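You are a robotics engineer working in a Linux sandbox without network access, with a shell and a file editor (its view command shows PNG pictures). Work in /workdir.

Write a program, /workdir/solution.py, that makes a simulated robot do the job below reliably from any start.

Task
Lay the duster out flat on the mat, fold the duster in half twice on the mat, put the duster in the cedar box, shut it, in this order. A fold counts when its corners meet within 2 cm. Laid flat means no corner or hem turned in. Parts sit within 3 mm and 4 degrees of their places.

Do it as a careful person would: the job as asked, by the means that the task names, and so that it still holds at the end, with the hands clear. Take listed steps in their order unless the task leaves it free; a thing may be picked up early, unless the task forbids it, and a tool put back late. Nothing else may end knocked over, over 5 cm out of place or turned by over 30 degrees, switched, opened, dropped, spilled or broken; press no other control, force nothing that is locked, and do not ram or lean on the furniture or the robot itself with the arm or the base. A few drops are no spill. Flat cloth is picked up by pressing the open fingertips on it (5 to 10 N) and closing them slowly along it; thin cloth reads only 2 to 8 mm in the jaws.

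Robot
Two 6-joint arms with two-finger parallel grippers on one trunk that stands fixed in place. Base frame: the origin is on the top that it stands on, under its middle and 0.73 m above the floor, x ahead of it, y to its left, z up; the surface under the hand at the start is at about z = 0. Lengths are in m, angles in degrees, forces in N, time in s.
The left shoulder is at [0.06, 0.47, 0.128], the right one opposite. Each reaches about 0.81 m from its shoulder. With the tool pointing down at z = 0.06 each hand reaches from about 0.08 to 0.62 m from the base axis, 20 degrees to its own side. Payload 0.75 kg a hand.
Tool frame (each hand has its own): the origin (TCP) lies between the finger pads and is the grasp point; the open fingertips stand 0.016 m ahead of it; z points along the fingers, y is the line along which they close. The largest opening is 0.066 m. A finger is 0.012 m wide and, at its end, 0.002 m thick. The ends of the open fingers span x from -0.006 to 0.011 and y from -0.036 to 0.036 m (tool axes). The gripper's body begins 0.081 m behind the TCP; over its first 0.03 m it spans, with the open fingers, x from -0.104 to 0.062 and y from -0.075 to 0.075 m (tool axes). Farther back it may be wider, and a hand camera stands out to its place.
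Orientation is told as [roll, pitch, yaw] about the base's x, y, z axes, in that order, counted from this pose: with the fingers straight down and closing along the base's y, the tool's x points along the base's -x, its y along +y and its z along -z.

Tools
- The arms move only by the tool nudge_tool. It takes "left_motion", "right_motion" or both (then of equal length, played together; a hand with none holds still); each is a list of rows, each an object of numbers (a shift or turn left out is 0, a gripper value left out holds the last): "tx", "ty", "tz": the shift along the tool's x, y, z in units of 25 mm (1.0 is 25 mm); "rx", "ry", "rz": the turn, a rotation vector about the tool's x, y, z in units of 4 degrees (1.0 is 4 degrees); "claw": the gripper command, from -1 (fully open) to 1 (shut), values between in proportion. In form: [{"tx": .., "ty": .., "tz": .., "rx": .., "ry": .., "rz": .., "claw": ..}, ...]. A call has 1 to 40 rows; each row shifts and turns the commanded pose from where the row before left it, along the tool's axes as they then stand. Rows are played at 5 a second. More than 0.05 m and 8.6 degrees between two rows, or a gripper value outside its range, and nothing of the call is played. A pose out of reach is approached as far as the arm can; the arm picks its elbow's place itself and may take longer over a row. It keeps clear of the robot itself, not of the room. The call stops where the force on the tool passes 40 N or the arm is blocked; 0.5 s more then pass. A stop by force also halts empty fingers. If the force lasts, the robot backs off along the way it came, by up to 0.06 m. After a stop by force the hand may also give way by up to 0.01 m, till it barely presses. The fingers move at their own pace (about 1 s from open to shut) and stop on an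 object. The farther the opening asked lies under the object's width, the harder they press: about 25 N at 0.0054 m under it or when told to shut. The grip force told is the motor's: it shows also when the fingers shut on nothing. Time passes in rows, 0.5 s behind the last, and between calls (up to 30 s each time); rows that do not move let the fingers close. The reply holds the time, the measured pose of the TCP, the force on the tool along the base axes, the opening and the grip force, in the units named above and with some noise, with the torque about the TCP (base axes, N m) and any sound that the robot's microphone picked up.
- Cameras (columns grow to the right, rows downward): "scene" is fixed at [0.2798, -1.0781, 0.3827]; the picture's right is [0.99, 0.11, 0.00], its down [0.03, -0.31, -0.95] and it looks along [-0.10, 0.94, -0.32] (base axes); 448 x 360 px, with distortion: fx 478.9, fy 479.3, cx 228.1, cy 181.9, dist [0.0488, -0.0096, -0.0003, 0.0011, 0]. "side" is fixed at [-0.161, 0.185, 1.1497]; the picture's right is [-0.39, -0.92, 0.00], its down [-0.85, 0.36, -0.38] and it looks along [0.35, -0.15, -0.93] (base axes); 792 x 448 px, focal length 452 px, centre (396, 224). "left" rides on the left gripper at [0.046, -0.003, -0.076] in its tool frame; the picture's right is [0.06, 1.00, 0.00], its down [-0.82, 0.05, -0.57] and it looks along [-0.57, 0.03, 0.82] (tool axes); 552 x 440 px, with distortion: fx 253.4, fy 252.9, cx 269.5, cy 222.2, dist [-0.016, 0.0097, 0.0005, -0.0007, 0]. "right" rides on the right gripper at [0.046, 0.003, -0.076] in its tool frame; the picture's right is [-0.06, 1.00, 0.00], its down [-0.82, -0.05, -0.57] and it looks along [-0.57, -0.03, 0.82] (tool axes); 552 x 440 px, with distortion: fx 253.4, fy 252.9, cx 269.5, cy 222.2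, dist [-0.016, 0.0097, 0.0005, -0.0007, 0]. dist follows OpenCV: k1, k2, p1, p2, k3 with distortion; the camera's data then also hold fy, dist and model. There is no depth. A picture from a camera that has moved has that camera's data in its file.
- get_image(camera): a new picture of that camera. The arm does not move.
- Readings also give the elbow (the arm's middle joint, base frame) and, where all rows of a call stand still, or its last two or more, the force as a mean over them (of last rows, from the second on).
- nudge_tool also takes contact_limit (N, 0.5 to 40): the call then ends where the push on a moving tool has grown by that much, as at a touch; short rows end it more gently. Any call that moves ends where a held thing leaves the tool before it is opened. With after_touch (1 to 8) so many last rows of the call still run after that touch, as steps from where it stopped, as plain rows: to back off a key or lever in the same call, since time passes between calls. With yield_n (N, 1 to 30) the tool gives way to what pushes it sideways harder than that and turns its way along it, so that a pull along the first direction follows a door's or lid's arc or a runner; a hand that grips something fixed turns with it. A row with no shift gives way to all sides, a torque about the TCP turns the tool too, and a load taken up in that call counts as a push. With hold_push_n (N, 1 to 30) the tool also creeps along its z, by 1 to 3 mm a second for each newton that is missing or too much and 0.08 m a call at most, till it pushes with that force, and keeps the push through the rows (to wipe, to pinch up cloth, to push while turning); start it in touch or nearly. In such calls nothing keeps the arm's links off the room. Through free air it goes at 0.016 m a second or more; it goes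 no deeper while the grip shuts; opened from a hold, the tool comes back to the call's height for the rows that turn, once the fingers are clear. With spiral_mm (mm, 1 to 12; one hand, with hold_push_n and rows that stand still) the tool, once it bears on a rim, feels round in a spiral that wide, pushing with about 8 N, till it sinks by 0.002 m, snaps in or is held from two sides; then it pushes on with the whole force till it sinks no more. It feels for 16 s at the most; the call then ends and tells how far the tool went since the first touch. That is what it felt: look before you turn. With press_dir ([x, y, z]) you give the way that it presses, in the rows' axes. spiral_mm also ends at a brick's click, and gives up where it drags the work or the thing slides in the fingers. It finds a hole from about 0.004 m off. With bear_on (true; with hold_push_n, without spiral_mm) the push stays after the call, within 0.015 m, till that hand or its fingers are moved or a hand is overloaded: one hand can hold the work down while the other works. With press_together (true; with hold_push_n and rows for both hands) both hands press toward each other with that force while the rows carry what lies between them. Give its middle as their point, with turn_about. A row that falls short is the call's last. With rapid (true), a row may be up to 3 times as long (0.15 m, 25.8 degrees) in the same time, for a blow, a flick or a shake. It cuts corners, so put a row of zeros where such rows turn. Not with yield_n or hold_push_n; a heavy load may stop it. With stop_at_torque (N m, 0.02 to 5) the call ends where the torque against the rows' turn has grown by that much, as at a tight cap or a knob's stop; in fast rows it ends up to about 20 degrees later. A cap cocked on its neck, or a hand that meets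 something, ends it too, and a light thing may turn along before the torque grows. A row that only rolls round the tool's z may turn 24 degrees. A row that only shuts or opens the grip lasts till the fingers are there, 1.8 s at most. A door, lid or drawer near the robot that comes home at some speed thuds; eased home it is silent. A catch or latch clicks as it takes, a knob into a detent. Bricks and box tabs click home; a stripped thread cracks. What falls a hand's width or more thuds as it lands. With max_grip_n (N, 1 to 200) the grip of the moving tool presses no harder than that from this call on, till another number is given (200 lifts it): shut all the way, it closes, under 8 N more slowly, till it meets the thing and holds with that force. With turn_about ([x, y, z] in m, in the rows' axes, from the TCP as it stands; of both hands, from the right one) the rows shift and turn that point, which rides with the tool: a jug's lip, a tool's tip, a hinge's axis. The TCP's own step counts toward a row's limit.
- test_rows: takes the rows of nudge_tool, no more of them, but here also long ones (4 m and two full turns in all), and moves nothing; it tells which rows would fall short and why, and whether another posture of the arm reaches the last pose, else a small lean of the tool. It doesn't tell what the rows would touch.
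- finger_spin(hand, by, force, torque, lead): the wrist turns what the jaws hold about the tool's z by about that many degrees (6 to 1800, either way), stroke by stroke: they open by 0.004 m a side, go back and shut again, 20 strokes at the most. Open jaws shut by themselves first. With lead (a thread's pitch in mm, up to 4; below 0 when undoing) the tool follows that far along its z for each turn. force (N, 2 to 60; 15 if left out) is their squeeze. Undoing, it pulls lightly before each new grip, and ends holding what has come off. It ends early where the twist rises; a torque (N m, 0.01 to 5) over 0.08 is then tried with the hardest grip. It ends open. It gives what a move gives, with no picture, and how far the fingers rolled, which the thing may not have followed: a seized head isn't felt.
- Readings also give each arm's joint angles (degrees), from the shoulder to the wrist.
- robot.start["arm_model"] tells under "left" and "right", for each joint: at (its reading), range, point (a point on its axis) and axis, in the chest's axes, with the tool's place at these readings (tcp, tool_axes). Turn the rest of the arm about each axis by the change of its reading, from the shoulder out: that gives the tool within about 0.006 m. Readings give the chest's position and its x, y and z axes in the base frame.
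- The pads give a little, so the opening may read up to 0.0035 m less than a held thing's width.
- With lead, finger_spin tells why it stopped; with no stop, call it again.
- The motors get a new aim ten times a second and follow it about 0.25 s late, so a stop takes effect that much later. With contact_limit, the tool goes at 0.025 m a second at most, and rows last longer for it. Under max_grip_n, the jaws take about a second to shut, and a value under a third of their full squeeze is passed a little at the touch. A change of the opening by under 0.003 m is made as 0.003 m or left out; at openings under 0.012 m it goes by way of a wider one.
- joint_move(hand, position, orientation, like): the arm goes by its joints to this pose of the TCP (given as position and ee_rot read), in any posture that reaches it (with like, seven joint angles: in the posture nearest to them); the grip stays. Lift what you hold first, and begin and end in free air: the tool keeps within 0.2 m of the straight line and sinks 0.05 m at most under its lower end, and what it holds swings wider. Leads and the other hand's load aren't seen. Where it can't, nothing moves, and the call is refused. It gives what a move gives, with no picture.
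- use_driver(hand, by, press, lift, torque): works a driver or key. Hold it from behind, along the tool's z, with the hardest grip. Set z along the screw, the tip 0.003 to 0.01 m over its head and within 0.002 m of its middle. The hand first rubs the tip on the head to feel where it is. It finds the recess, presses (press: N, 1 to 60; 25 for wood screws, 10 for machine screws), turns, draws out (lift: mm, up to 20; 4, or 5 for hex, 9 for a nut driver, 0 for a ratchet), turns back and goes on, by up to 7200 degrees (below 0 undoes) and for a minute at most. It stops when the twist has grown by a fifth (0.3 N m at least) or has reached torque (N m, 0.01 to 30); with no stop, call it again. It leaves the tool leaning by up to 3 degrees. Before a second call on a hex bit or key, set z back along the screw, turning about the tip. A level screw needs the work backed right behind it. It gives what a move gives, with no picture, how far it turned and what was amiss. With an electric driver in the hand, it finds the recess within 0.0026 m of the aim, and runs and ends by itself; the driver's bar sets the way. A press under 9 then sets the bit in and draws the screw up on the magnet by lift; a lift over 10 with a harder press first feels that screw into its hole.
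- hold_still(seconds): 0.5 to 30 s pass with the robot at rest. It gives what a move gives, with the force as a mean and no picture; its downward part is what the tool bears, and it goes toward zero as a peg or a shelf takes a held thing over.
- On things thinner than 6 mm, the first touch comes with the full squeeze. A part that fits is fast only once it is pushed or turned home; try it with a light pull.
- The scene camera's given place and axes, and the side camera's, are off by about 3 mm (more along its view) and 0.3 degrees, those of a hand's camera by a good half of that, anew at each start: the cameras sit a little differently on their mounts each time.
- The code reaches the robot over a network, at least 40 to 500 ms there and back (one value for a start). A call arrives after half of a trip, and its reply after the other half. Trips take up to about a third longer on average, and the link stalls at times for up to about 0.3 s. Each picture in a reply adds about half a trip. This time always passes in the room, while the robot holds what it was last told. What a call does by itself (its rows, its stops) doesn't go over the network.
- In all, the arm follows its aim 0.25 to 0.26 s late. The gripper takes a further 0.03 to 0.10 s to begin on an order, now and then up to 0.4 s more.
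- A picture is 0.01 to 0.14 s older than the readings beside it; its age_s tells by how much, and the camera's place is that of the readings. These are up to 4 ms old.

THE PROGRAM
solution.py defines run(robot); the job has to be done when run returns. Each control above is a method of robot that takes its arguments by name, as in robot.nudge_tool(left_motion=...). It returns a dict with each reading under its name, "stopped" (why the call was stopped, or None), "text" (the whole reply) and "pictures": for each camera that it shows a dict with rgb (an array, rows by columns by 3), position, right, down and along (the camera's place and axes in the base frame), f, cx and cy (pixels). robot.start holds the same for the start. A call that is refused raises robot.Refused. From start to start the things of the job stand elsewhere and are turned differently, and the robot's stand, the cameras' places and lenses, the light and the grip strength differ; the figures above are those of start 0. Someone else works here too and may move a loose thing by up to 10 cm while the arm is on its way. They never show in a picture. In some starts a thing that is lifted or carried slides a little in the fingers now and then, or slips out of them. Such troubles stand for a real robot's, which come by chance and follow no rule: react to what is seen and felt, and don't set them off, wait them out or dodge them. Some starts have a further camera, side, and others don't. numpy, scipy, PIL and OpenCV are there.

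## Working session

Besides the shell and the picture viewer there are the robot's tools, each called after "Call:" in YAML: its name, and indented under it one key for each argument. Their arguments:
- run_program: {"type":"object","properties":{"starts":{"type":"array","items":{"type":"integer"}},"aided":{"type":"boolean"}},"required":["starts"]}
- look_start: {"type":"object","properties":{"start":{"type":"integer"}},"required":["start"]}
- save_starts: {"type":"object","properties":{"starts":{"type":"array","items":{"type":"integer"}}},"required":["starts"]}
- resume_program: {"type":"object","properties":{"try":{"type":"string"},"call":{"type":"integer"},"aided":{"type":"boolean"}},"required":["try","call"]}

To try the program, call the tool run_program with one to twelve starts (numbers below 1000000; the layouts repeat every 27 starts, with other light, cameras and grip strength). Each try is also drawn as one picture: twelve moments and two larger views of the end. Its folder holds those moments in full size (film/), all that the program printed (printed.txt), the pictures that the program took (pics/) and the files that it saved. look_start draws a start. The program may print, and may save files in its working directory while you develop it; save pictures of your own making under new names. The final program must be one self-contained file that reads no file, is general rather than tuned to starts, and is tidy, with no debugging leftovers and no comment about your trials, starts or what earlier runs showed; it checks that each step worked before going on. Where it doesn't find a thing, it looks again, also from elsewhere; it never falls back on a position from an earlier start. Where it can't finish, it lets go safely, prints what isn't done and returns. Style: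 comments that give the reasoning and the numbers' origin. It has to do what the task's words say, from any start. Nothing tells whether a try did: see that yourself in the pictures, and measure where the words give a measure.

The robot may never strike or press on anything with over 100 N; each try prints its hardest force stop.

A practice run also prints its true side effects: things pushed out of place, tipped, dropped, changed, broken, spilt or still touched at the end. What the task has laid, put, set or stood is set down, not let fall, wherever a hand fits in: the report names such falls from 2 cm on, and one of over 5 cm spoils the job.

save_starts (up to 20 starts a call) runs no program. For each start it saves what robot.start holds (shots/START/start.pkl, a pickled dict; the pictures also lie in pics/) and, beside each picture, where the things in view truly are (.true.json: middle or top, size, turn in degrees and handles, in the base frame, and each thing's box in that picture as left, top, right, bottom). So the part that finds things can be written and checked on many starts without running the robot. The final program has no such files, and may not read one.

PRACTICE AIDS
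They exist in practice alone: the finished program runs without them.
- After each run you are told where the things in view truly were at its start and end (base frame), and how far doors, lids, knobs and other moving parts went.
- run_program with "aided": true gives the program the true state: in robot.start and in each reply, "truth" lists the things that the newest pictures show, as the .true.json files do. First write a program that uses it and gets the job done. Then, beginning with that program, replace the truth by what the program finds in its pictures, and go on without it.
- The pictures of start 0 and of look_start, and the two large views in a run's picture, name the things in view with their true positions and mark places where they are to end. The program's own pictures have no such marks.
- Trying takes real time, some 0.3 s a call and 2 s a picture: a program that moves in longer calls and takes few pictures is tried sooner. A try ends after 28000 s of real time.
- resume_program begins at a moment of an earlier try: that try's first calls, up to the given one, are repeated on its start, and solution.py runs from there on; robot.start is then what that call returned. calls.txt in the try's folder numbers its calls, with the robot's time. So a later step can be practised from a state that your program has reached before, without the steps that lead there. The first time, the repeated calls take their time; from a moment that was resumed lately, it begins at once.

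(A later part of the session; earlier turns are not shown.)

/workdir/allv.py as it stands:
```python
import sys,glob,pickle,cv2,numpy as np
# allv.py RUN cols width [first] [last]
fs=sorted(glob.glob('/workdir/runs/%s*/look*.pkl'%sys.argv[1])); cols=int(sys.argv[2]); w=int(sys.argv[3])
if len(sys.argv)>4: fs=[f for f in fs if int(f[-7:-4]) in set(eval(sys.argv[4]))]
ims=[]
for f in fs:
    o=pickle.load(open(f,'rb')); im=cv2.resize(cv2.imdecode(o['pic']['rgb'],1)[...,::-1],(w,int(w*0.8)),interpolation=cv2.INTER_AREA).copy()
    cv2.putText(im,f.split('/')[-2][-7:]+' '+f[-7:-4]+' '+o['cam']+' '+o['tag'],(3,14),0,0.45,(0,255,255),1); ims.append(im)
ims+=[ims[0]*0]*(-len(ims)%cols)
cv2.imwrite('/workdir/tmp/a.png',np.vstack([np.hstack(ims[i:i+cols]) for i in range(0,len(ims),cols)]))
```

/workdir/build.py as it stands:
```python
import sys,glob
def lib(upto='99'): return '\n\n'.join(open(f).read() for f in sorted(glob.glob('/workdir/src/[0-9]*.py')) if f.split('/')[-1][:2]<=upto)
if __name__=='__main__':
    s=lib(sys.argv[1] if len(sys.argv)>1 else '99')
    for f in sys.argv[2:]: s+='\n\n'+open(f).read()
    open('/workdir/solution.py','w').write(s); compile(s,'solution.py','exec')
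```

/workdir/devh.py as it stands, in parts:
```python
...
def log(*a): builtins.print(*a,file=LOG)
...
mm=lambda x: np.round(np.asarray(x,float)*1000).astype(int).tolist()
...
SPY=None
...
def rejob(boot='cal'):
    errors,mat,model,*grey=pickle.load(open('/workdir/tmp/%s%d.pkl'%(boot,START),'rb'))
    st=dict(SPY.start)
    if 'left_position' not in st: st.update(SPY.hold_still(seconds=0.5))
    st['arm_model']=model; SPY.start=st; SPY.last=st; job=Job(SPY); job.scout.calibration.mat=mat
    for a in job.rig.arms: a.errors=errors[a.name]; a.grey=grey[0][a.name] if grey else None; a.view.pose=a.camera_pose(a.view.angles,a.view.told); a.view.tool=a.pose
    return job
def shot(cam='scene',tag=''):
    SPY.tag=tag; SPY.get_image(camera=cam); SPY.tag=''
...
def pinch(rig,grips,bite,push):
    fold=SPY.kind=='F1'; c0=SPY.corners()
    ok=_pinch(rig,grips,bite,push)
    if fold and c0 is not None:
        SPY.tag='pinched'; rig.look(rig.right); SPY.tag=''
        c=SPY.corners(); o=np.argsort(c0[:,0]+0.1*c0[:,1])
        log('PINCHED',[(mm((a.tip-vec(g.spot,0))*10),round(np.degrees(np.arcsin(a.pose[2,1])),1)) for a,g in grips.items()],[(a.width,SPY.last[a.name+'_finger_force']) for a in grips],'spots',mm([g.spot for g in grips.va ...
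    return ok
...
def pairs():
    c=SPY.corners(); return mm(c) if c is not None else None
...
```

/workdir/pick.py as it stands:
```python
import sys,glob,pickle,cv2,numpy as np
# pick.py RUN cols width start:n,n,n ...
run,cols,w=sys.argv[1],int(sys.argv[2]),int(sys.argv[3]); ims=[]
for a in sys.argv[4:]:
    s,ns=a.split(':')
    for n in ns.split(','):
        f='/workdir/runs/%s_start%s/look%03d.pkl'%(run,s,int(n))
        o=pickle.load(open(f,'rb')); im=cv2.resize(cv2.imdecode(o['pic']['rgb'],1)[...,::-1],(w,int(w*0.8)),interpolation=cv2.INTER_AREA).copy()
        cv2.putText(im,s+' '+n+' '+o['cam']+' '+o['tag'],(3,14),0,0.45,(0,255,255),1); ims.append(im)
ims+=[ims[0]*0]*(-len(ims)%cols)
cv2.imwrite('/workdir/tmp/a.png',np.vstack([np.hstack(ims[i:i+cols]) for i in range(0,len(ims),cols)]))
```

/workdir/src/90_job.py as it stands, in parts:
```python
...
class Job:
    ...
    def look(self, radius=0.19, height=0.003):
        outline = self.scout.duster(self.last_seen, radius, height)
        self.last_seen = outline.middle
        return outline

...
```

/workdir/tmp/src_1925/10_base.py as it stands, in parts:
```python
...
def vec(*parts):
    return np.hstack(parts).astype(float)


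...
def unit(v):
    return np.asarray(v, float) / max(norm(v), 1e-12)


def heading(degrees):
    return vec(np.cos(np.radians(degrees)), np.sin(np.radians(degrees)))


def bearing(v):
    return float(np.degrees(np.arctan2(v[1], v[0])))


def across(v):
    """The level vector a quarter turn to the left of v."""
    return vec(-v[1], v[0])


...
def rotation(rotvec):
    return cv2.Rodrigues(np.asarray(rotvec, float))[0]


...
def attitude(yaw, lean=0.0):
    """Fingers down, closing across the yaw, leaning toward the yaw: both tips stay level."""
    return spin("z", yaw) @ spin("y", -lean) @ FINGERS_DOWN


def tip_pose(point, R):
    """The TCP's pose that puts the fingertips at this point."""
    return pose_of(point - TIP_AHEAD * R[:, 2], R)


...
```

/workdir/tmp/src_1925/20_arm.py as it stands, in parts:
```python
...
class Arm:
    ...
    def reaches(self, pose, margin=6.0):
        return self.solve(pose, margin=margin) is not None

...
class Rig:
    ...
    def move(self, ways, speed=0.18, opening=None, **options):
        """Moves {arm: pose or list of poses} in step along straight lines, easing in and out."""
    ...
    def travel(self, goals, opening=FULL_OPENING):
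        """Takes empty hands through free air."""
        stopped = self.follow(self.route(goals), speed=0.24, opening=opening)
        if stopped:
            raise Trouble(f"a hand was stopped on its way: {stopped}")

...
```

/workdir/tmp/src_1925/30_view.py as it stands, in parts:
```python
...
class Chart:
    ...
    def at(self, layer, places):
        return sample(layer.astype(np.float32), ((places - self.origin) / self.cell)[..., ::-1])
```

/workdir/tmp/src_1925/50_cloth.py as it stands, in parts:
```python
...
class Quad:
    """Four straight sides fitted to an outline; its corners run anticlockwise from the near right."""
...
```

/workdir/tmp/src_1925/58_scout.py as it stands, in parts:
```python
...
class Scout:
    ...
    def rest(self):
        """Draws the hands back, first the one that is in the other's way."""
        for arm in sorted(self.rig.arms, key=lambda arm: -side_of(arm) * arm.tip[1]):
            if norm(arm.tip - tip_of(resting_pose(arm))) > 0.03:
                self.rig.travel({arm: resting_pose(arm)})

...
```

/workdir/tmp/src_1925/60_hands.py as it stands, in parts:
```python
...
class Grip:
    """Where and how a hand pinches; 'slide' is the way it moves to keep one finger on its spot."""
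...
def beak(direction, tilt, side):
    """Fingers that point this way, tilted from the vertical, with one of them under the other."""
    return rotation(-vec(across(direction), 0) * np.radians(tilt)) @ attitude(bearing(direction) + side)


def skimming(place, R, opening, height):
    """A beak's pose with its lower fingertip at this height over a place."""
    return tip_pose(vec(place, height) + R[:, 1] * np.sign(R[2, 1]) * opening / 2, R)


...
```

```bash
cd /workdir && for s in 49 50 51 52 53 54 56 58 59; do echo == $s; grep -E "^(LEG|ACT scoop|ACT shift|QUAD [0-9]+ F[12])" runs/091_start$s/log.txt | sed -E 's/^QUAD.*GAPS/QUAD/' | cut -c1-220; done
```

```text
== 49
QUAD [263, 8, 242, 30, 265, 240] [[341, -192, 1], [78, -179, 8], [76, -177, 1], [318, -172, 1]]
LEG [294, -79, 32] [325, -83, 21] [[345, -192, 1], [78, -177, 9], [76, -175, 1], [324, -173, 1]]
LEG [293, -80, 32] [322, -82, 21] [[346, -191, 1], [78, -177, 9], [76, -175, 1], [324, -172, 1]]
LEG [293, -80, 33] [297, -156, 26] [[328, -204, 23], [77, -176, 9], [76, -174, 1], [315, -196, 23]]
LEG [293, -80, 34] [300, -158, 26] [[329, -204, 23], [77, -176, 9], [76, -174, 1], [315, -198, 23]]
ACT scoop True [0.0023, 0.0032] tips [[293, -80, 35], [310, -165, 20]] plan [[292, -72], [314, -168]] [[323, -204, 28], [77, -176, 9], [75, -174, 1], [310, -189, 30]] t398 #222
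ACT shift [-4, 6] target [111, -181] tip [141, -152, 39] [[147, -191, 57], [113, -178, 7], [105, -174, 1], [151, -174, 51]]
QUAD [19, 8, 12, 23, 16, 7] [[85, -174, 9], [104, -174, 5], [98, -171, 1], [107, -169, 8]]
QUAD [19, 8, 12, 23, 16, 7] [[85, -174, 9], [104, -174, 5], [98, -171, 1], [107, -169, 8]]
== 50
QUAD [11, 267, 22, 269, 275, 262] [[75, -165, 2], [83, -171, 6], [350, -177, 1], [344, -156, 1]]
LEG [298, -72, 33] [327, -75, 20] [[75, -164, 2], [83, -170, 6], [354, -180, 1], [348, -161, 1]]
LEG [298, -72, 34] [324, -73, 19] [[75, -164, 2], [83, -170, 6], [354, -178, 1], [347, -159, 1]]
LEG [297, -72, 35] [304, -145, 23] [[75, -164, 2], [83, -170, 6], [311, -204, 17], [314, -186, 16]]
LEG [297, -72, 35] [307, -149, 23] [[75, -164, 2], [83, -170, 6], [314, -203, 18], [315, -184, 17]]
ACT scoop True [0.0022, 0.0026] tips [[297, -73, 36], [318, -157, 17]] plan [[297, -64], [323, -158]] [[75, -164, 2], [83, -170, 6], [306, -203, 34], [307, -193, 27]] t658 #373
ACT shift [-11, 24] target [120, -174] tip [152, -143, 43] [[111, -153, 2], [121, -160, 8], [138, -186, 31], [158, -182, 39]]
QUAD [11, 11, 18, 26, 16, 15] [[96, -151, 2], [105, -158, 2], [102, -163, 11], [119, -163, 5]]
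== 51
QUAD [5, 266, 11, 271, 270, 267] [[65, -177, 3], [69, -176, 1], [335, -186, 1], [335, -194, 8]]
LEG [291, -82, 30] [318, -85, 20] [[65, -176, 3], [68, -175, 1], [337, -188, 1], [336, -197, 10]]
LEG [291, -82, 32] [298, -162, 25] [[64, -175, 3], [68, -174, 1], [318, -203, 23], [317, -202, 35]]
ACT scoop True [0.0022, 0.0025] tips [[291, -82, 33], [310, -172, 19]] plan [[290, -76], [310, -173]] [[64, -175, 3], [68, -174, 1], [319, -199, 35], [319, -199, 45]] t294 #173
ACT shift [-3, 10] target [105, -180] tip [134, -154, 41] [[103, -174, 3], [104, -172, 1], [131, -181, 61], [126, -186, 58]]
QUAD [3, 13, 12, 5, 12, 6] [[91, -168, 3], [93, -167, 1], [97, -171, 13], [93, -173, 2]]
== 52
QUAD [266, 14, 270, 5, 275, 261] [[75, -178, 2], [341, -184, 3], [350, -174, 1], [80, -179, 1]]
LEG [294, -77, 32] [329, -81, 20] [[75, -176, 2], [344, -188, 2], [355, -177, 1], [81, -176, 1]]
LEG [294, -77, 32] [324, -80, 20] [[75, -176, 2], [344, -188, 2], [355, -176, 1], [81, -176, 1]]
LEG [294, -77, 33] [299, -149, 20] [[75, -175, 2], [325, -205, 21], [329, -202, 19], [80, -176, 1]]
LEG [294, -77, 34] [303, -154, 20] [[75, -175, 2], [331, -197, 28], [333, -195, 25], [80, -176, 1]]
ACT scoop True [0.0022, 0.0022] tips [[294, -77, 34], [316, -163, 14]] plan [[293, -70], [319, -163]] [[74, -175, 2], [330, -195, 39], [334, -192, 37], [79, -176, 1]] t272 #161
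ACT shift [4, 8] target [107, -179] tip [137, -151, 40] [[112, -173, 2], [126, -185, 61], [127, -177, 69], [114, -173, 1]]
QUAD [8, 7, 15, 2, 13, 9] [[108, -174, 2], [103, -171, 7], [104, -168, 13], [109, -175, 1]]
== 53
QUAD [265, 15, 269, 8, 276, 259] [[70, -178, 5], [335, -190, 14], [346, -188, 4], [77, -178, 2]]
LEG [292, -83, 32] [318, -90, 21] [[70, -177, 6], [339, -187, 13], [348, -182, 1], [77, -177, 2]]
LEG [292, -84, 33] [302, -164, 26] [[70, -176, 6], [319, -202, 35], [322, -200, 1], [77, -177, 2]]
ACT scoop True [0.0019, 0.0029] tips [[293, -84, 34], [315, -173, 19]] plan [[292, -77], [318, -173]] [[69, -175, 6], [319, -204, 49], [305, -205, 14], [76, -176, 2]] t508 #314
ACT shift [3, 11] target [100, -182] tip [132, -154, 41] [[103, -174, 6], [119, -191, 54], [149, -183, 43], [106, -173, 2]]
QUAD [7, 13, 15, 4, 13, 8] [[107, -167, 3], [105, -173, 1], [108, -173, 14], [111, -167, 1]]
== 54
QUAD [10, 269, 9, 267, 266, 271] [[70, -180, 9], [67, -174, 1], [336, -185, 1], [337, -194, 3]]
LEG [292, -80, 28] [323, -87, 22] [[70, -178, 9], [68, -172, 1], [338, -187, 1], [339, -196, 3]]
LEG [292, -81, 29] [317, -85, 22] [[70, -178, 9], [68, -172, 1], [338, -187, 1], [339, -196, 3]]
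LEG [292, -81, 30] [289, -162, 28] [[69, -177, 9], [67, -171, 1], [304, -204, 22], [308, -209, 27]]
LEG [292, -81, 31] [290, -165, 28] [[69, -177, 9], [67, -171, 1], [311, -203, 25], [313, -209, 29]]
ACT scoop True [0.0024, 0.0027] tips [[292, -81, 31], [304, -174, 19]] plan [[291, -75], [307, -174]] [[69, -176, 9], [66, -171, 1], [316, -200, 37], [313, -204, 45]] t646 #410
ACT shift [-9, 20] target [108, -182] tip [138, -157, 40] [[101, -166, 9], [97, -160, 1], [126, -179, 64], [125, -188, 61]]
QUAD [5, 15, 10, 14, 18, 10] [[98, -162, 3], [95, -159, 1], [86, -151, 10], [85, -158, 3]]
== 56
QUAD [270, 4, 261, 16, 267, 264] [[349, -170, 5], [79, -177, 1], [82, -179, 2], [342, -174, 19]]
LEG [295, -71, 34] [330, -75, 21] [[351, -170, 3], [79, -177, 1], [82, -178, 2], [344, -175, 19]]
LEG [295, -71, 34] [326, -74, 21] [[351, -169, 2], [79, -177, 1], [82, -178, 2], [344, -173, 19]]
LEG [295, -72, 35] [300, -145, 22] [[325, -182, 17], [79, -176, 1], [82, -178, 2], [325, -190, 37]]
LEG [295, -72, 35] [304, -151, 22] [[325, -180, 18], [79, -176, 1], [82, -178, 2], [329, -190, 33]]
ACT scoop True [0.0018, 0.0032] tips [[295, -72, 36], [317, -160, 14]] plan [[294, -64], [320, -160]] [[324, -177, 26], [78, -176, 1], [81, -177, 2], [333, -188, 42]] t590 #357
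ACT shift [-7, 5] target [122, -179] tip [149, -147, 43] [[145, -165, 57], [113, -172, 1], [118, -175, 2], [136, -179, 68]]
QUAD [11, 4, 12, 20, 9, 11] [[121, -171, 9], [113, -170, 1], [115, -173, 2], [103, -174, 1]]
== 58
QUAD [3, 268, 7, 271, 270, 269] [[80, -179, 3], [82, -177, 1], [350, -187, 1], [351, -192, 6]]
LEG [304, -81, 30] [331, -87, 20] [[88, -171, 3], [90, -168, 1], [359, -179, 1], [354, -184, 4]]
LEG [304, -81, 31] [309, -161, 26] [[88, -171, 3], [90, -168, 1], [338, -193, 34], [324, -204, 15]]
ACT scoop True [0.0022, 0.0026] tips [[303, -81, 31], [322, -172, 19]] plan [[303, -76], [324, -171]] [[88, -171, 3], [90, -168, 1], [341, -191, 44], [317, -203, 36]] t298 #189
ACT shift [3, 15] target [115, -181] tip [145, -155, 41] [[125, -170, 2], [119, -168, 1], [133, -179, 64], [144, -190, 38]]
QUAD [5, 13, 29, 11, 18, 16] [[121, -159, 2], [116, -158, 1], [104, -154, 2], [130, -167, 3]]
QUAD [8, 271, 2, 270, 271, 270] [[341, -192, 1], [341, -196, 8], [70, -184, 3], [71, -184, 1]]
LEG [295, -84, 29] [333, -92, 20] [[340, -198, 1], [339, -202, 7], [68, -180, 3], [69, -180, 1]]
LEG [295, -84, 30] [327, -89, 20] [[341, -196, 1], [341, -200, 4], [68, -180, 3], [69, -180, 1]]
LEG [296, -84, 31] [295, -161, 24] [[324, -207, 28], [325, -209, 34], [68, -180, 3], [69, -180, 1]]
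LEG [296, -85, 32] [298, -165, 24] [[328, -205, 27], [328, -207, 32], [68, -180, 3], [69, -180, 1]]
ACT scoop True [0.0021, 0.0022] tips [[296, -85, 33], [311, -175, 16]] plan [[296, -78], [314, -175]] [[328, -205, 38], [326, -207, 44], [68, -179, 3], [69, -179, 1]] t775 #473
ACT shift [-6, 3] target [119, -187] tip [145, -157, 41] [[138, -186, 69], [134, -190, 65], [115, -185, 3], [114, -185, 1]]
QUAD [8, 9, 2, 6, 4, 9] [[109, -185, 7], [102, -183, 4], [111, -185, 3], [110, -185, 1]]
== 59
QUAD [11, 270, 11, 270, 277, 264] [[70, -184, 3], [77, -176, 1], [347, -189, 1], [340, -195, 6]]
LEG [292, -81, 28] [318, -86, 21] [[72, -183, 3], [78, -176, 1], [353, -180, 1], [345, -188, 6]]
LEG [292, -81, 29] [301, -160, 25] [[72, -183, 3], [78, -176, 1], [323, -194, 3], [322, -207, 26]]
LEG [292, -81, 30] [304, -165, 25] [[72, -183, 3], [78, -176, 1], [328, -202, 25], [334, -200, 30]]
ACT scoop True [0.002, 0.0027] tips [[293, -81, 30], [317, -175, 19]] plan [[291, -76], [317, -174]] [[72, -183, 3], [78, -176, 1], [330, -196, 36], [333, -195, 42]] t301 #175
ACT shift [-8, 14] target [101, -185] tip [130, -161, 39] [[92, -172, 3], [95, -166, 1], [122, -181, 62], [116, -182, 64]]
QUAD [7, 15, 12, 3, 13, 9] [[78, -159, 3], [83, -154, 1], [83, -160, 15], [79, -162, 4]]
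```

```bash
cd /workdir && grep -E "look.*(leg|scooped)" runs/091_start5[3678]/log.txt | cut -c1-80
```

```text
runs/091_start53/log.txt: #310 look 42 right leg
runs/091_start53/log.txt: #312 look 43 right leg
runs/091_start53/log.txt: #314 look 44 right scooped
runs/091_start56/log.txt: #349 look 44 right leg
runs/091_start56/log.txt: #351 look 45 right leg
runs/091_start56/log.txt: #353 look 46 right leg
runs/091_start56/log.txt: #355 look 47 right leg
runs/091_start56/log.txt: #357 look 48 right scooped
runs/091_start57/log.txt: #231 look 36 right leg
runs/091_start57/log.txt: #233 look 37 right leg
runs/091_start57/log.txt: #235 look 38 right leg
runs/091_start57/log.txt: #237 look 39 right leg
runs/091_start57/log.txt: #239 look 40 right scooped
runs/091_start58/log.txt: #185 look 32 right leg
runs/091_start58/log.txt: #187 look 33 right leg
runs/091_start58/log.txt: #189 look 34 right scooped
runs/091_start58/log.txt: #465 look 71 right leg
runs/091_start58/log.txt: #467 look 72 right leg
runs/091_start58/log.txt: #469 look 73 right leg
runs/091_start58/log.txt: #471 look 74 right leg
runs/091_start58/log.txt: #473 look 75 right scooped
```

```bash
cd /workdir && python3 pick.py 091 4 400 58:31,32,33,34,71,72,73,75 57:36,38,40,41 53:42,43,44,45 56:44,46,48,49
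```

```text
(no output)
```

View /workdir/tmp/a.png

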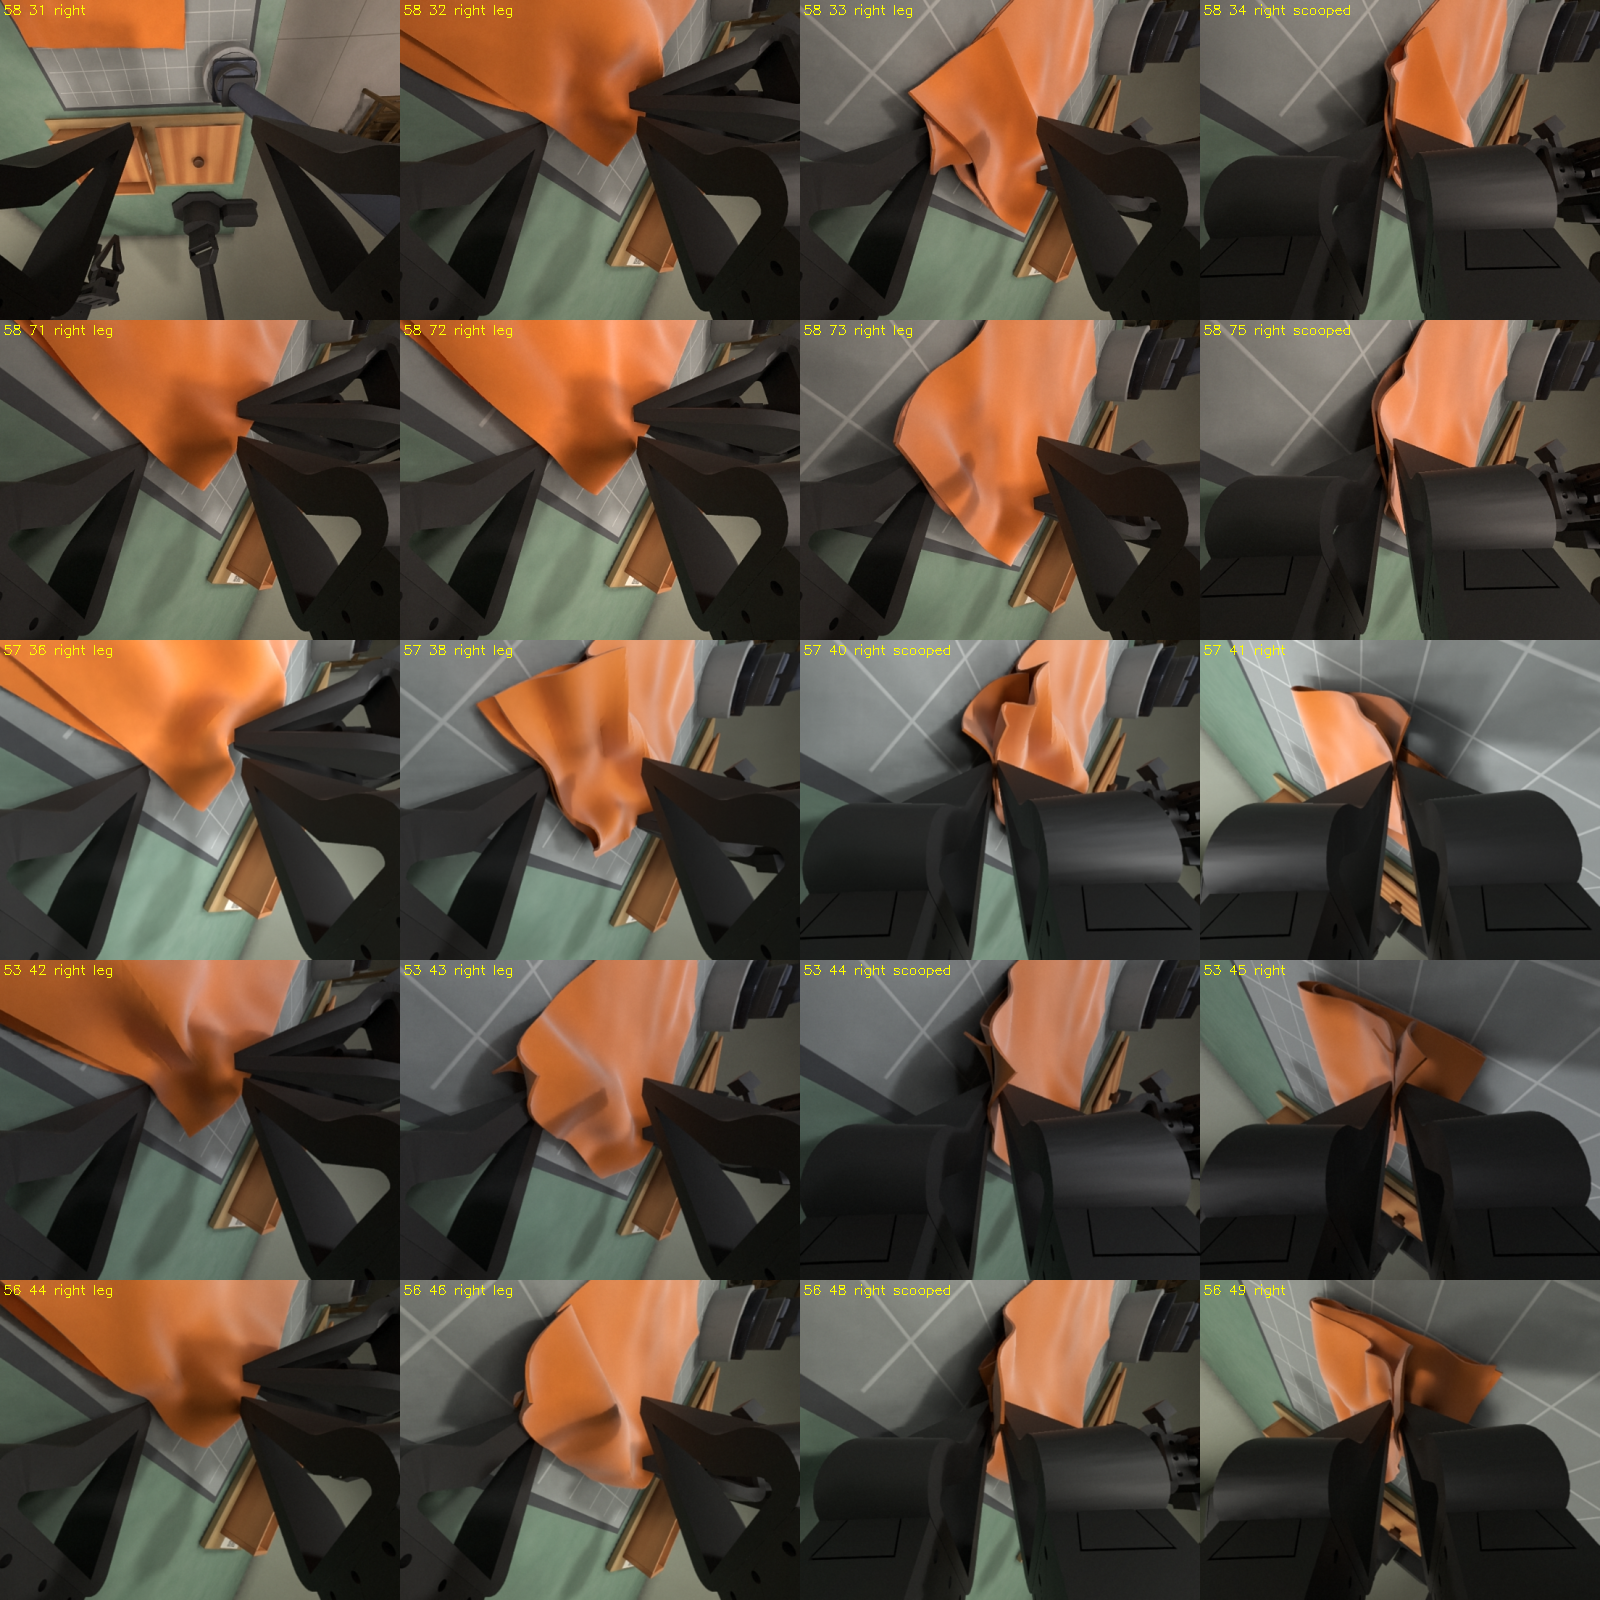

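```bash
cd /workdir && ls runs/091_start57 | head -20; ls runs | awk -F_ '{print $1}' | uniq -c | tail -45 | tr '\n' ' '; ls tmp | head -100; ls *.md notes* 2>/dev/null
```

```text
calls.txt
film
film.png
log.txt
look001.pkl
look002.pkl
look003.pkl
look004.pkl
look005.pkl
look006.pkl
look007.pkl
look008.pkl
look009.pkl
look010.pkl
look011.pkl
look012.pkl
look013.pkl
look014.pkl
look015.pkl
look016.pkl
      1 047       1 048      12 049       1 050       1 051       1 052       1 053       1 054       1 055       1 056       1 057       1 058       1 059      12 060       1 061       1 062       1 063       1 064       1 065       1 066       1 067       1 068       1 069       1 070       1 071       1 072       1 073       1 074       1 075       1 076       1 077       1 078       1 079       1 080       1 081       1 082       1 083      12 084       1 085       1 086       1 087       1 088       1 089       1 090      12 091 a.png
b.png
boot0.pkl
boot1.pkl
boot10.pkl
boot11.pkl
boot2.pkl
boot3.pkl
boot4.pkl
boot5.pkl
boot6.pkl
boot7.pkl
boot8.pkl
boot9.pkl
cal12.pkl
cal13.pkl
cal14.pkl
cal15.pkl
cal16.pkl
cal17.pkl
cal18.pkl
cal19.pkl
cal20.pkl
cal21.pkl
cal22.pkl
cal23.pkl
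cal24.pkl
cal25.pkl
cal26.pkl
cal27.pkl
cal28.pkl
cal29.pkl
cal30.pkl
cal31.pkl
cal32.pkl
cal33.pkl
cal34.pkl
cal35.pkl
cal36.pkl
cal37.pkl
cal38.pkl
cal39.pkl
cal40.pkl
cal41.pkl
cal42.pkl
cal43.pkl
cal44.pkl
cal45.pkl
cal46.pkl
cal47.pkl
cal48.pkl
cal49.pkl
cal50.pkl
cal51.pkl
cal52.pkl
cal53.pkl
cal54.pkl
cal55.pkl
cal56.pkl
cal57.pkl
cal58.pkl
cal59.pkl
cal_006_start1.pkl
cal_006_start2.pkl
cal_006_start3.pkl
cal_006_start4.pkl
col.py
cornh.py
exp_batch.py
exp_deep.py
exp_drag.py
exp_feas.py
exp_hand.py
exp_stowcyc.py
f1.py
f2.py
f2h.py
fing.py
mk.sh
old
reach.py
seg.py
seq.py
src_0427
src_1145
src_1240
src_1415
src_1600
src_1710
src_1925
t1.py
t2.py
t3.py
t4.py
t5.py
tips.py
two.sh
why1.py
why2.py
why3.py
```

```bash
cd /workdir && for v in 1145 1240 1415 1600 1710; do echo "=== $v"; grep -n -A14 "^class TurnOver" tmp/src_$v/75_fold.py | cut -c1-170; done; ls tmp/old; for r in 073 074 075 076 077 078 079 080 081 082 083 085; do echo $r $(ls -d runs/${r}_*) $(grep -hE "^(ACT scoop|QUAD.*GAPS)" runs/${r}_*/log.txt | sed -E 's/^QUAD.*GAPS/G/' | cut -c1-60 | tr '\n' ';'); done; cat tmp/mk.sh
```

```text
=== 1145
=== 1240
=== 1415
=== 1600
=== 1710
18:class TurnOver:
19-    """A plan for the second fold: the strip's far end is turned over onto its near end.
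20-
21-    A pinch from above would leave the lower layer behind.  So the left hand pinches the crease, which
22-    joins the layers, and lifts it.  The right hand puts a finger into the gap, runs it along under
23-    the far edge and takes the two corners by their faces.
24-    """
25-
26-    BITE, OPENING = 0.03, 0.06              # of the left hand and of the right
27-    # The holds, as distances from the far edge and from the strip's side.
28-    CREASE_HOLD, CORNER_HOLD = (0.035, 0.022), (0.028, 0.02)
29-    LIFT, SKIM = 0.028, 0.007               # the heights of the lifted crease and of the finger under it
30-
31-    def __init__(self, rig, strip, near_end, lean):
32-        left, right = rig.arms
10_base.py
20_arm.py
30_view.py
40_mat.py
50_cloth.py
55_box.py
60_hands.py
70_flat.py
073 runs/073_start32 ACT scoop True [0.0018, 0.0024] tips [[316, -79, 32], [319, ;G [7, 11, 8, 10, 11, 9] [[101, -185, 4], [108, -183, 1], [10;G [10, 18, 20, 6, 24, 8] [[236, 141, 21], [245, 137, 18], [2;
074 runs/074_start34
075 runs/075_start34
076 runs/076_start34
077 runs/077_start34
078 runs/078_start34
079 runs/079_start34
080 runs/080_start34
081 runs/081_start34
082 runs/082_start34
083 runs/083_start34
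085 runs/085_start43 G [3, 270, 13, 263, 269, 264] [[77, -185, 3], [76, -183, 1],;ACT scoop True [0.0023, 0.0027] tips [[289, -70, 31], [312, ;G [2, 12, 8, 3, 11, 5] [[114, -168, 3], [114, -168, 1], [116;
#!/bin/bash
# mk.sh lib.py 'body of main'
cd /workdir; cat tmp/exp_batch.py $1 > exp.py
cat >> exp.py <<EOT
def main():
    job=rejob(); job.last_seen=vec(0.18,-0.1); SPY.kind='F2'
    q=Quad(job.look(0.12,0.005))
    $2
EOT
python3 build.py 99 devh.py exp.pygrep: tmp/src_1145/75_fold.py: No such file or directory
```

```bash
cd /workdir && cat tmp/exp_batch.py; cat > exp.py <<'E'
def main():
    job=rejob(); rig=job.rig; job.last_seen=vec(0.21,-0.11); SPY.kind='F1'
    q=Quad(job.look(0.17,0.005)); SPY.kind='F2'; job.scout.rest()
    left,right=rig.arms
    ahead=unit(q.at(1,0.5)-q.at(0,0.5)); aside=across(ahead); yaw=bearing(ahead)
    st=q.at(1,1)-0.03*ahead-0.022*aside
    g={left:Grip(st+aside*0.015,attitude(yaw,30),-aside)}
    log('ACT pinch',pinch(rig,g,0.03,6.0))
    tilt=lambda d: rotation(-vec(ahead,0)*np.radians(d))
    rig.travel({right:tip_pose(vec(q.at(1,0)+0.06*ahead+0.0*aside,0.06),attitude(yaw+180,40))}) if right.reaches(tip_pose(vec(q.at(1,0)+0.06*ahead,0.06),attitude(yaw+180,40))) else rig.travel({right:skimming(q.at(1,0)+0.05*ahead,beak(heading(yaw+150),50,-90),0.066,0.03)})
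    for h,w,t in ((0.028,0.005,25),(0.05,0.015,25),(0.075,0.03,20),(0.1,0.05,10),(0.125,0.07,0)):
        rig.move({left:tip_pose(vec(st-w*aside-0.1*h*ahead,h),tilt(t)@attitude(yaw,30))},speed=0.06)
        shot('right',str(h)); shot('scene',str(h)); log('ACT',h,mm(left.tip),left.width,pairs())
E
python3 build.py 99 devh.py exp.py
```

```text
MOST_LAYS=14; MOST_ROUNDS=1
_strict=Quad.is_folded
def _folded(q,l,w):
    log('STRICT',_strict(q,l,w)); return np.abs(q.sides-[l,w,l,w]).max()<0.025 and q.stray<0.02
Quad.is_folded=_folded
```

Call:
resume_program:
  try: "084_start43"
  call: 174
  aided: true

```text
start 43: the program ran to its end; ended at 320 s after 34 calls; force stops 0; side effects: duster is still touched; picture: runs/092_start43/film.png
truly, at the start (base frame, m): duster middle [0.342, -0.458, 0.015], its own corners [[0.375, -0.571, 0.02], [0.308, -0.536, 0.023], [0.301, -0.324, 0.002], [0.433, -0.457, 0.003]], 33% lying open; mat top [0.158, -0.131, 0.0], turned 90.0 degrees; duster box top [0.288, 0.204, 0.017], turned -180.0 degrees; cedar lid middle [0.07, 0.223, 0.027], turned -177.0 degrees; cedar box middle [0.288, 0.204, 0.035], turned -90.0 degrees; cedar box job board middle [0.183, 0.204, 0.006], turned -90.0 degrees
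truly, at the end (base frame, m): duster middle [0.224, -0.122, 0.024], its own corners [[0.093, -0.168, 0.003], [0.093, -0.166, 0.001], [0.352, -0.133, 0.001], [0.357, -0.163, 0.006]], 37% lying open; mat top [0.158, -0.131, 0.0], turned 90.0 degrees; duster box top [0.288, 0.204, 0.017], turned -180.0 degrees; cedar lid middle [0.07, 0.223, 0.027], turned -177.0 degrees; cedar box middle [0.288, 0.204, 0.035], turned -90.0 degrees; cedar box job board middle [0.183, 0.204, 0.006], turned -90.0 degrees
```

```bash
cd /workdir; grep -E "^(ACT|QUAD|CRASH)|look" runs/092_start43/log.txt | cut -c1-200; python3 allv.py 092_start43 4 400 "range(4,16)"
```

```text
 #1 look 1 left 
 #2 look 2 right 
 #5 look 3 right 
 #8 look 4 right 
QUAD 1 F1 t284 #8 open 0.52 mid [208, -113] sides [268, 138, 276, 136] diag [304, 305] blunt [3, 4, 3, 3] tip [107, 122, 110, 115] stray 3 true sides [2, 270, 10, 263] diag [269, 264] open 0.51 top 0.
ACT pinch True
 #21 look 5 right 0.028
 #22 look 6 scene 0.028
ACT 0.028 [313, -66, 16] 0.0025 [[76, -184, 3], [76, -182, 1], [348, -174, 3], [340, -177, 13]]
 #24 look 7 right 0.05
 #25 look 8 scene 0.05
ACT 0.05 [313, -73, 35] 0.0025 [[76, -184, 3], [76, -182, 1], [348, -174, 3], [340, -177, 14]]
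 #27 look 9 right 0.075
 #28 look 10 scene 0.075
ACT 0.075 [310, -90, 77] 0.0025 [[78, -181, 3], [77, -179, 1], [354, -172, 1], [347, -178, 10]]
 #30 look 11 right 0.1
 #31 look 12 scene 0.1
ACT 0.1 [308, -112, 102] 0.0025 [[84, -175, 3], [84, -173, 1], [359, -165, 2], [353, -178, 10]]
 #33 look 13 right 0.125
 #34 look 14 scene 0.125
ACT 0.125 [308, -119, 106] 0.0025 [[95, -170, 3], [95, -168, 1], [354, -137, 1], [358, -165, 6]]
```

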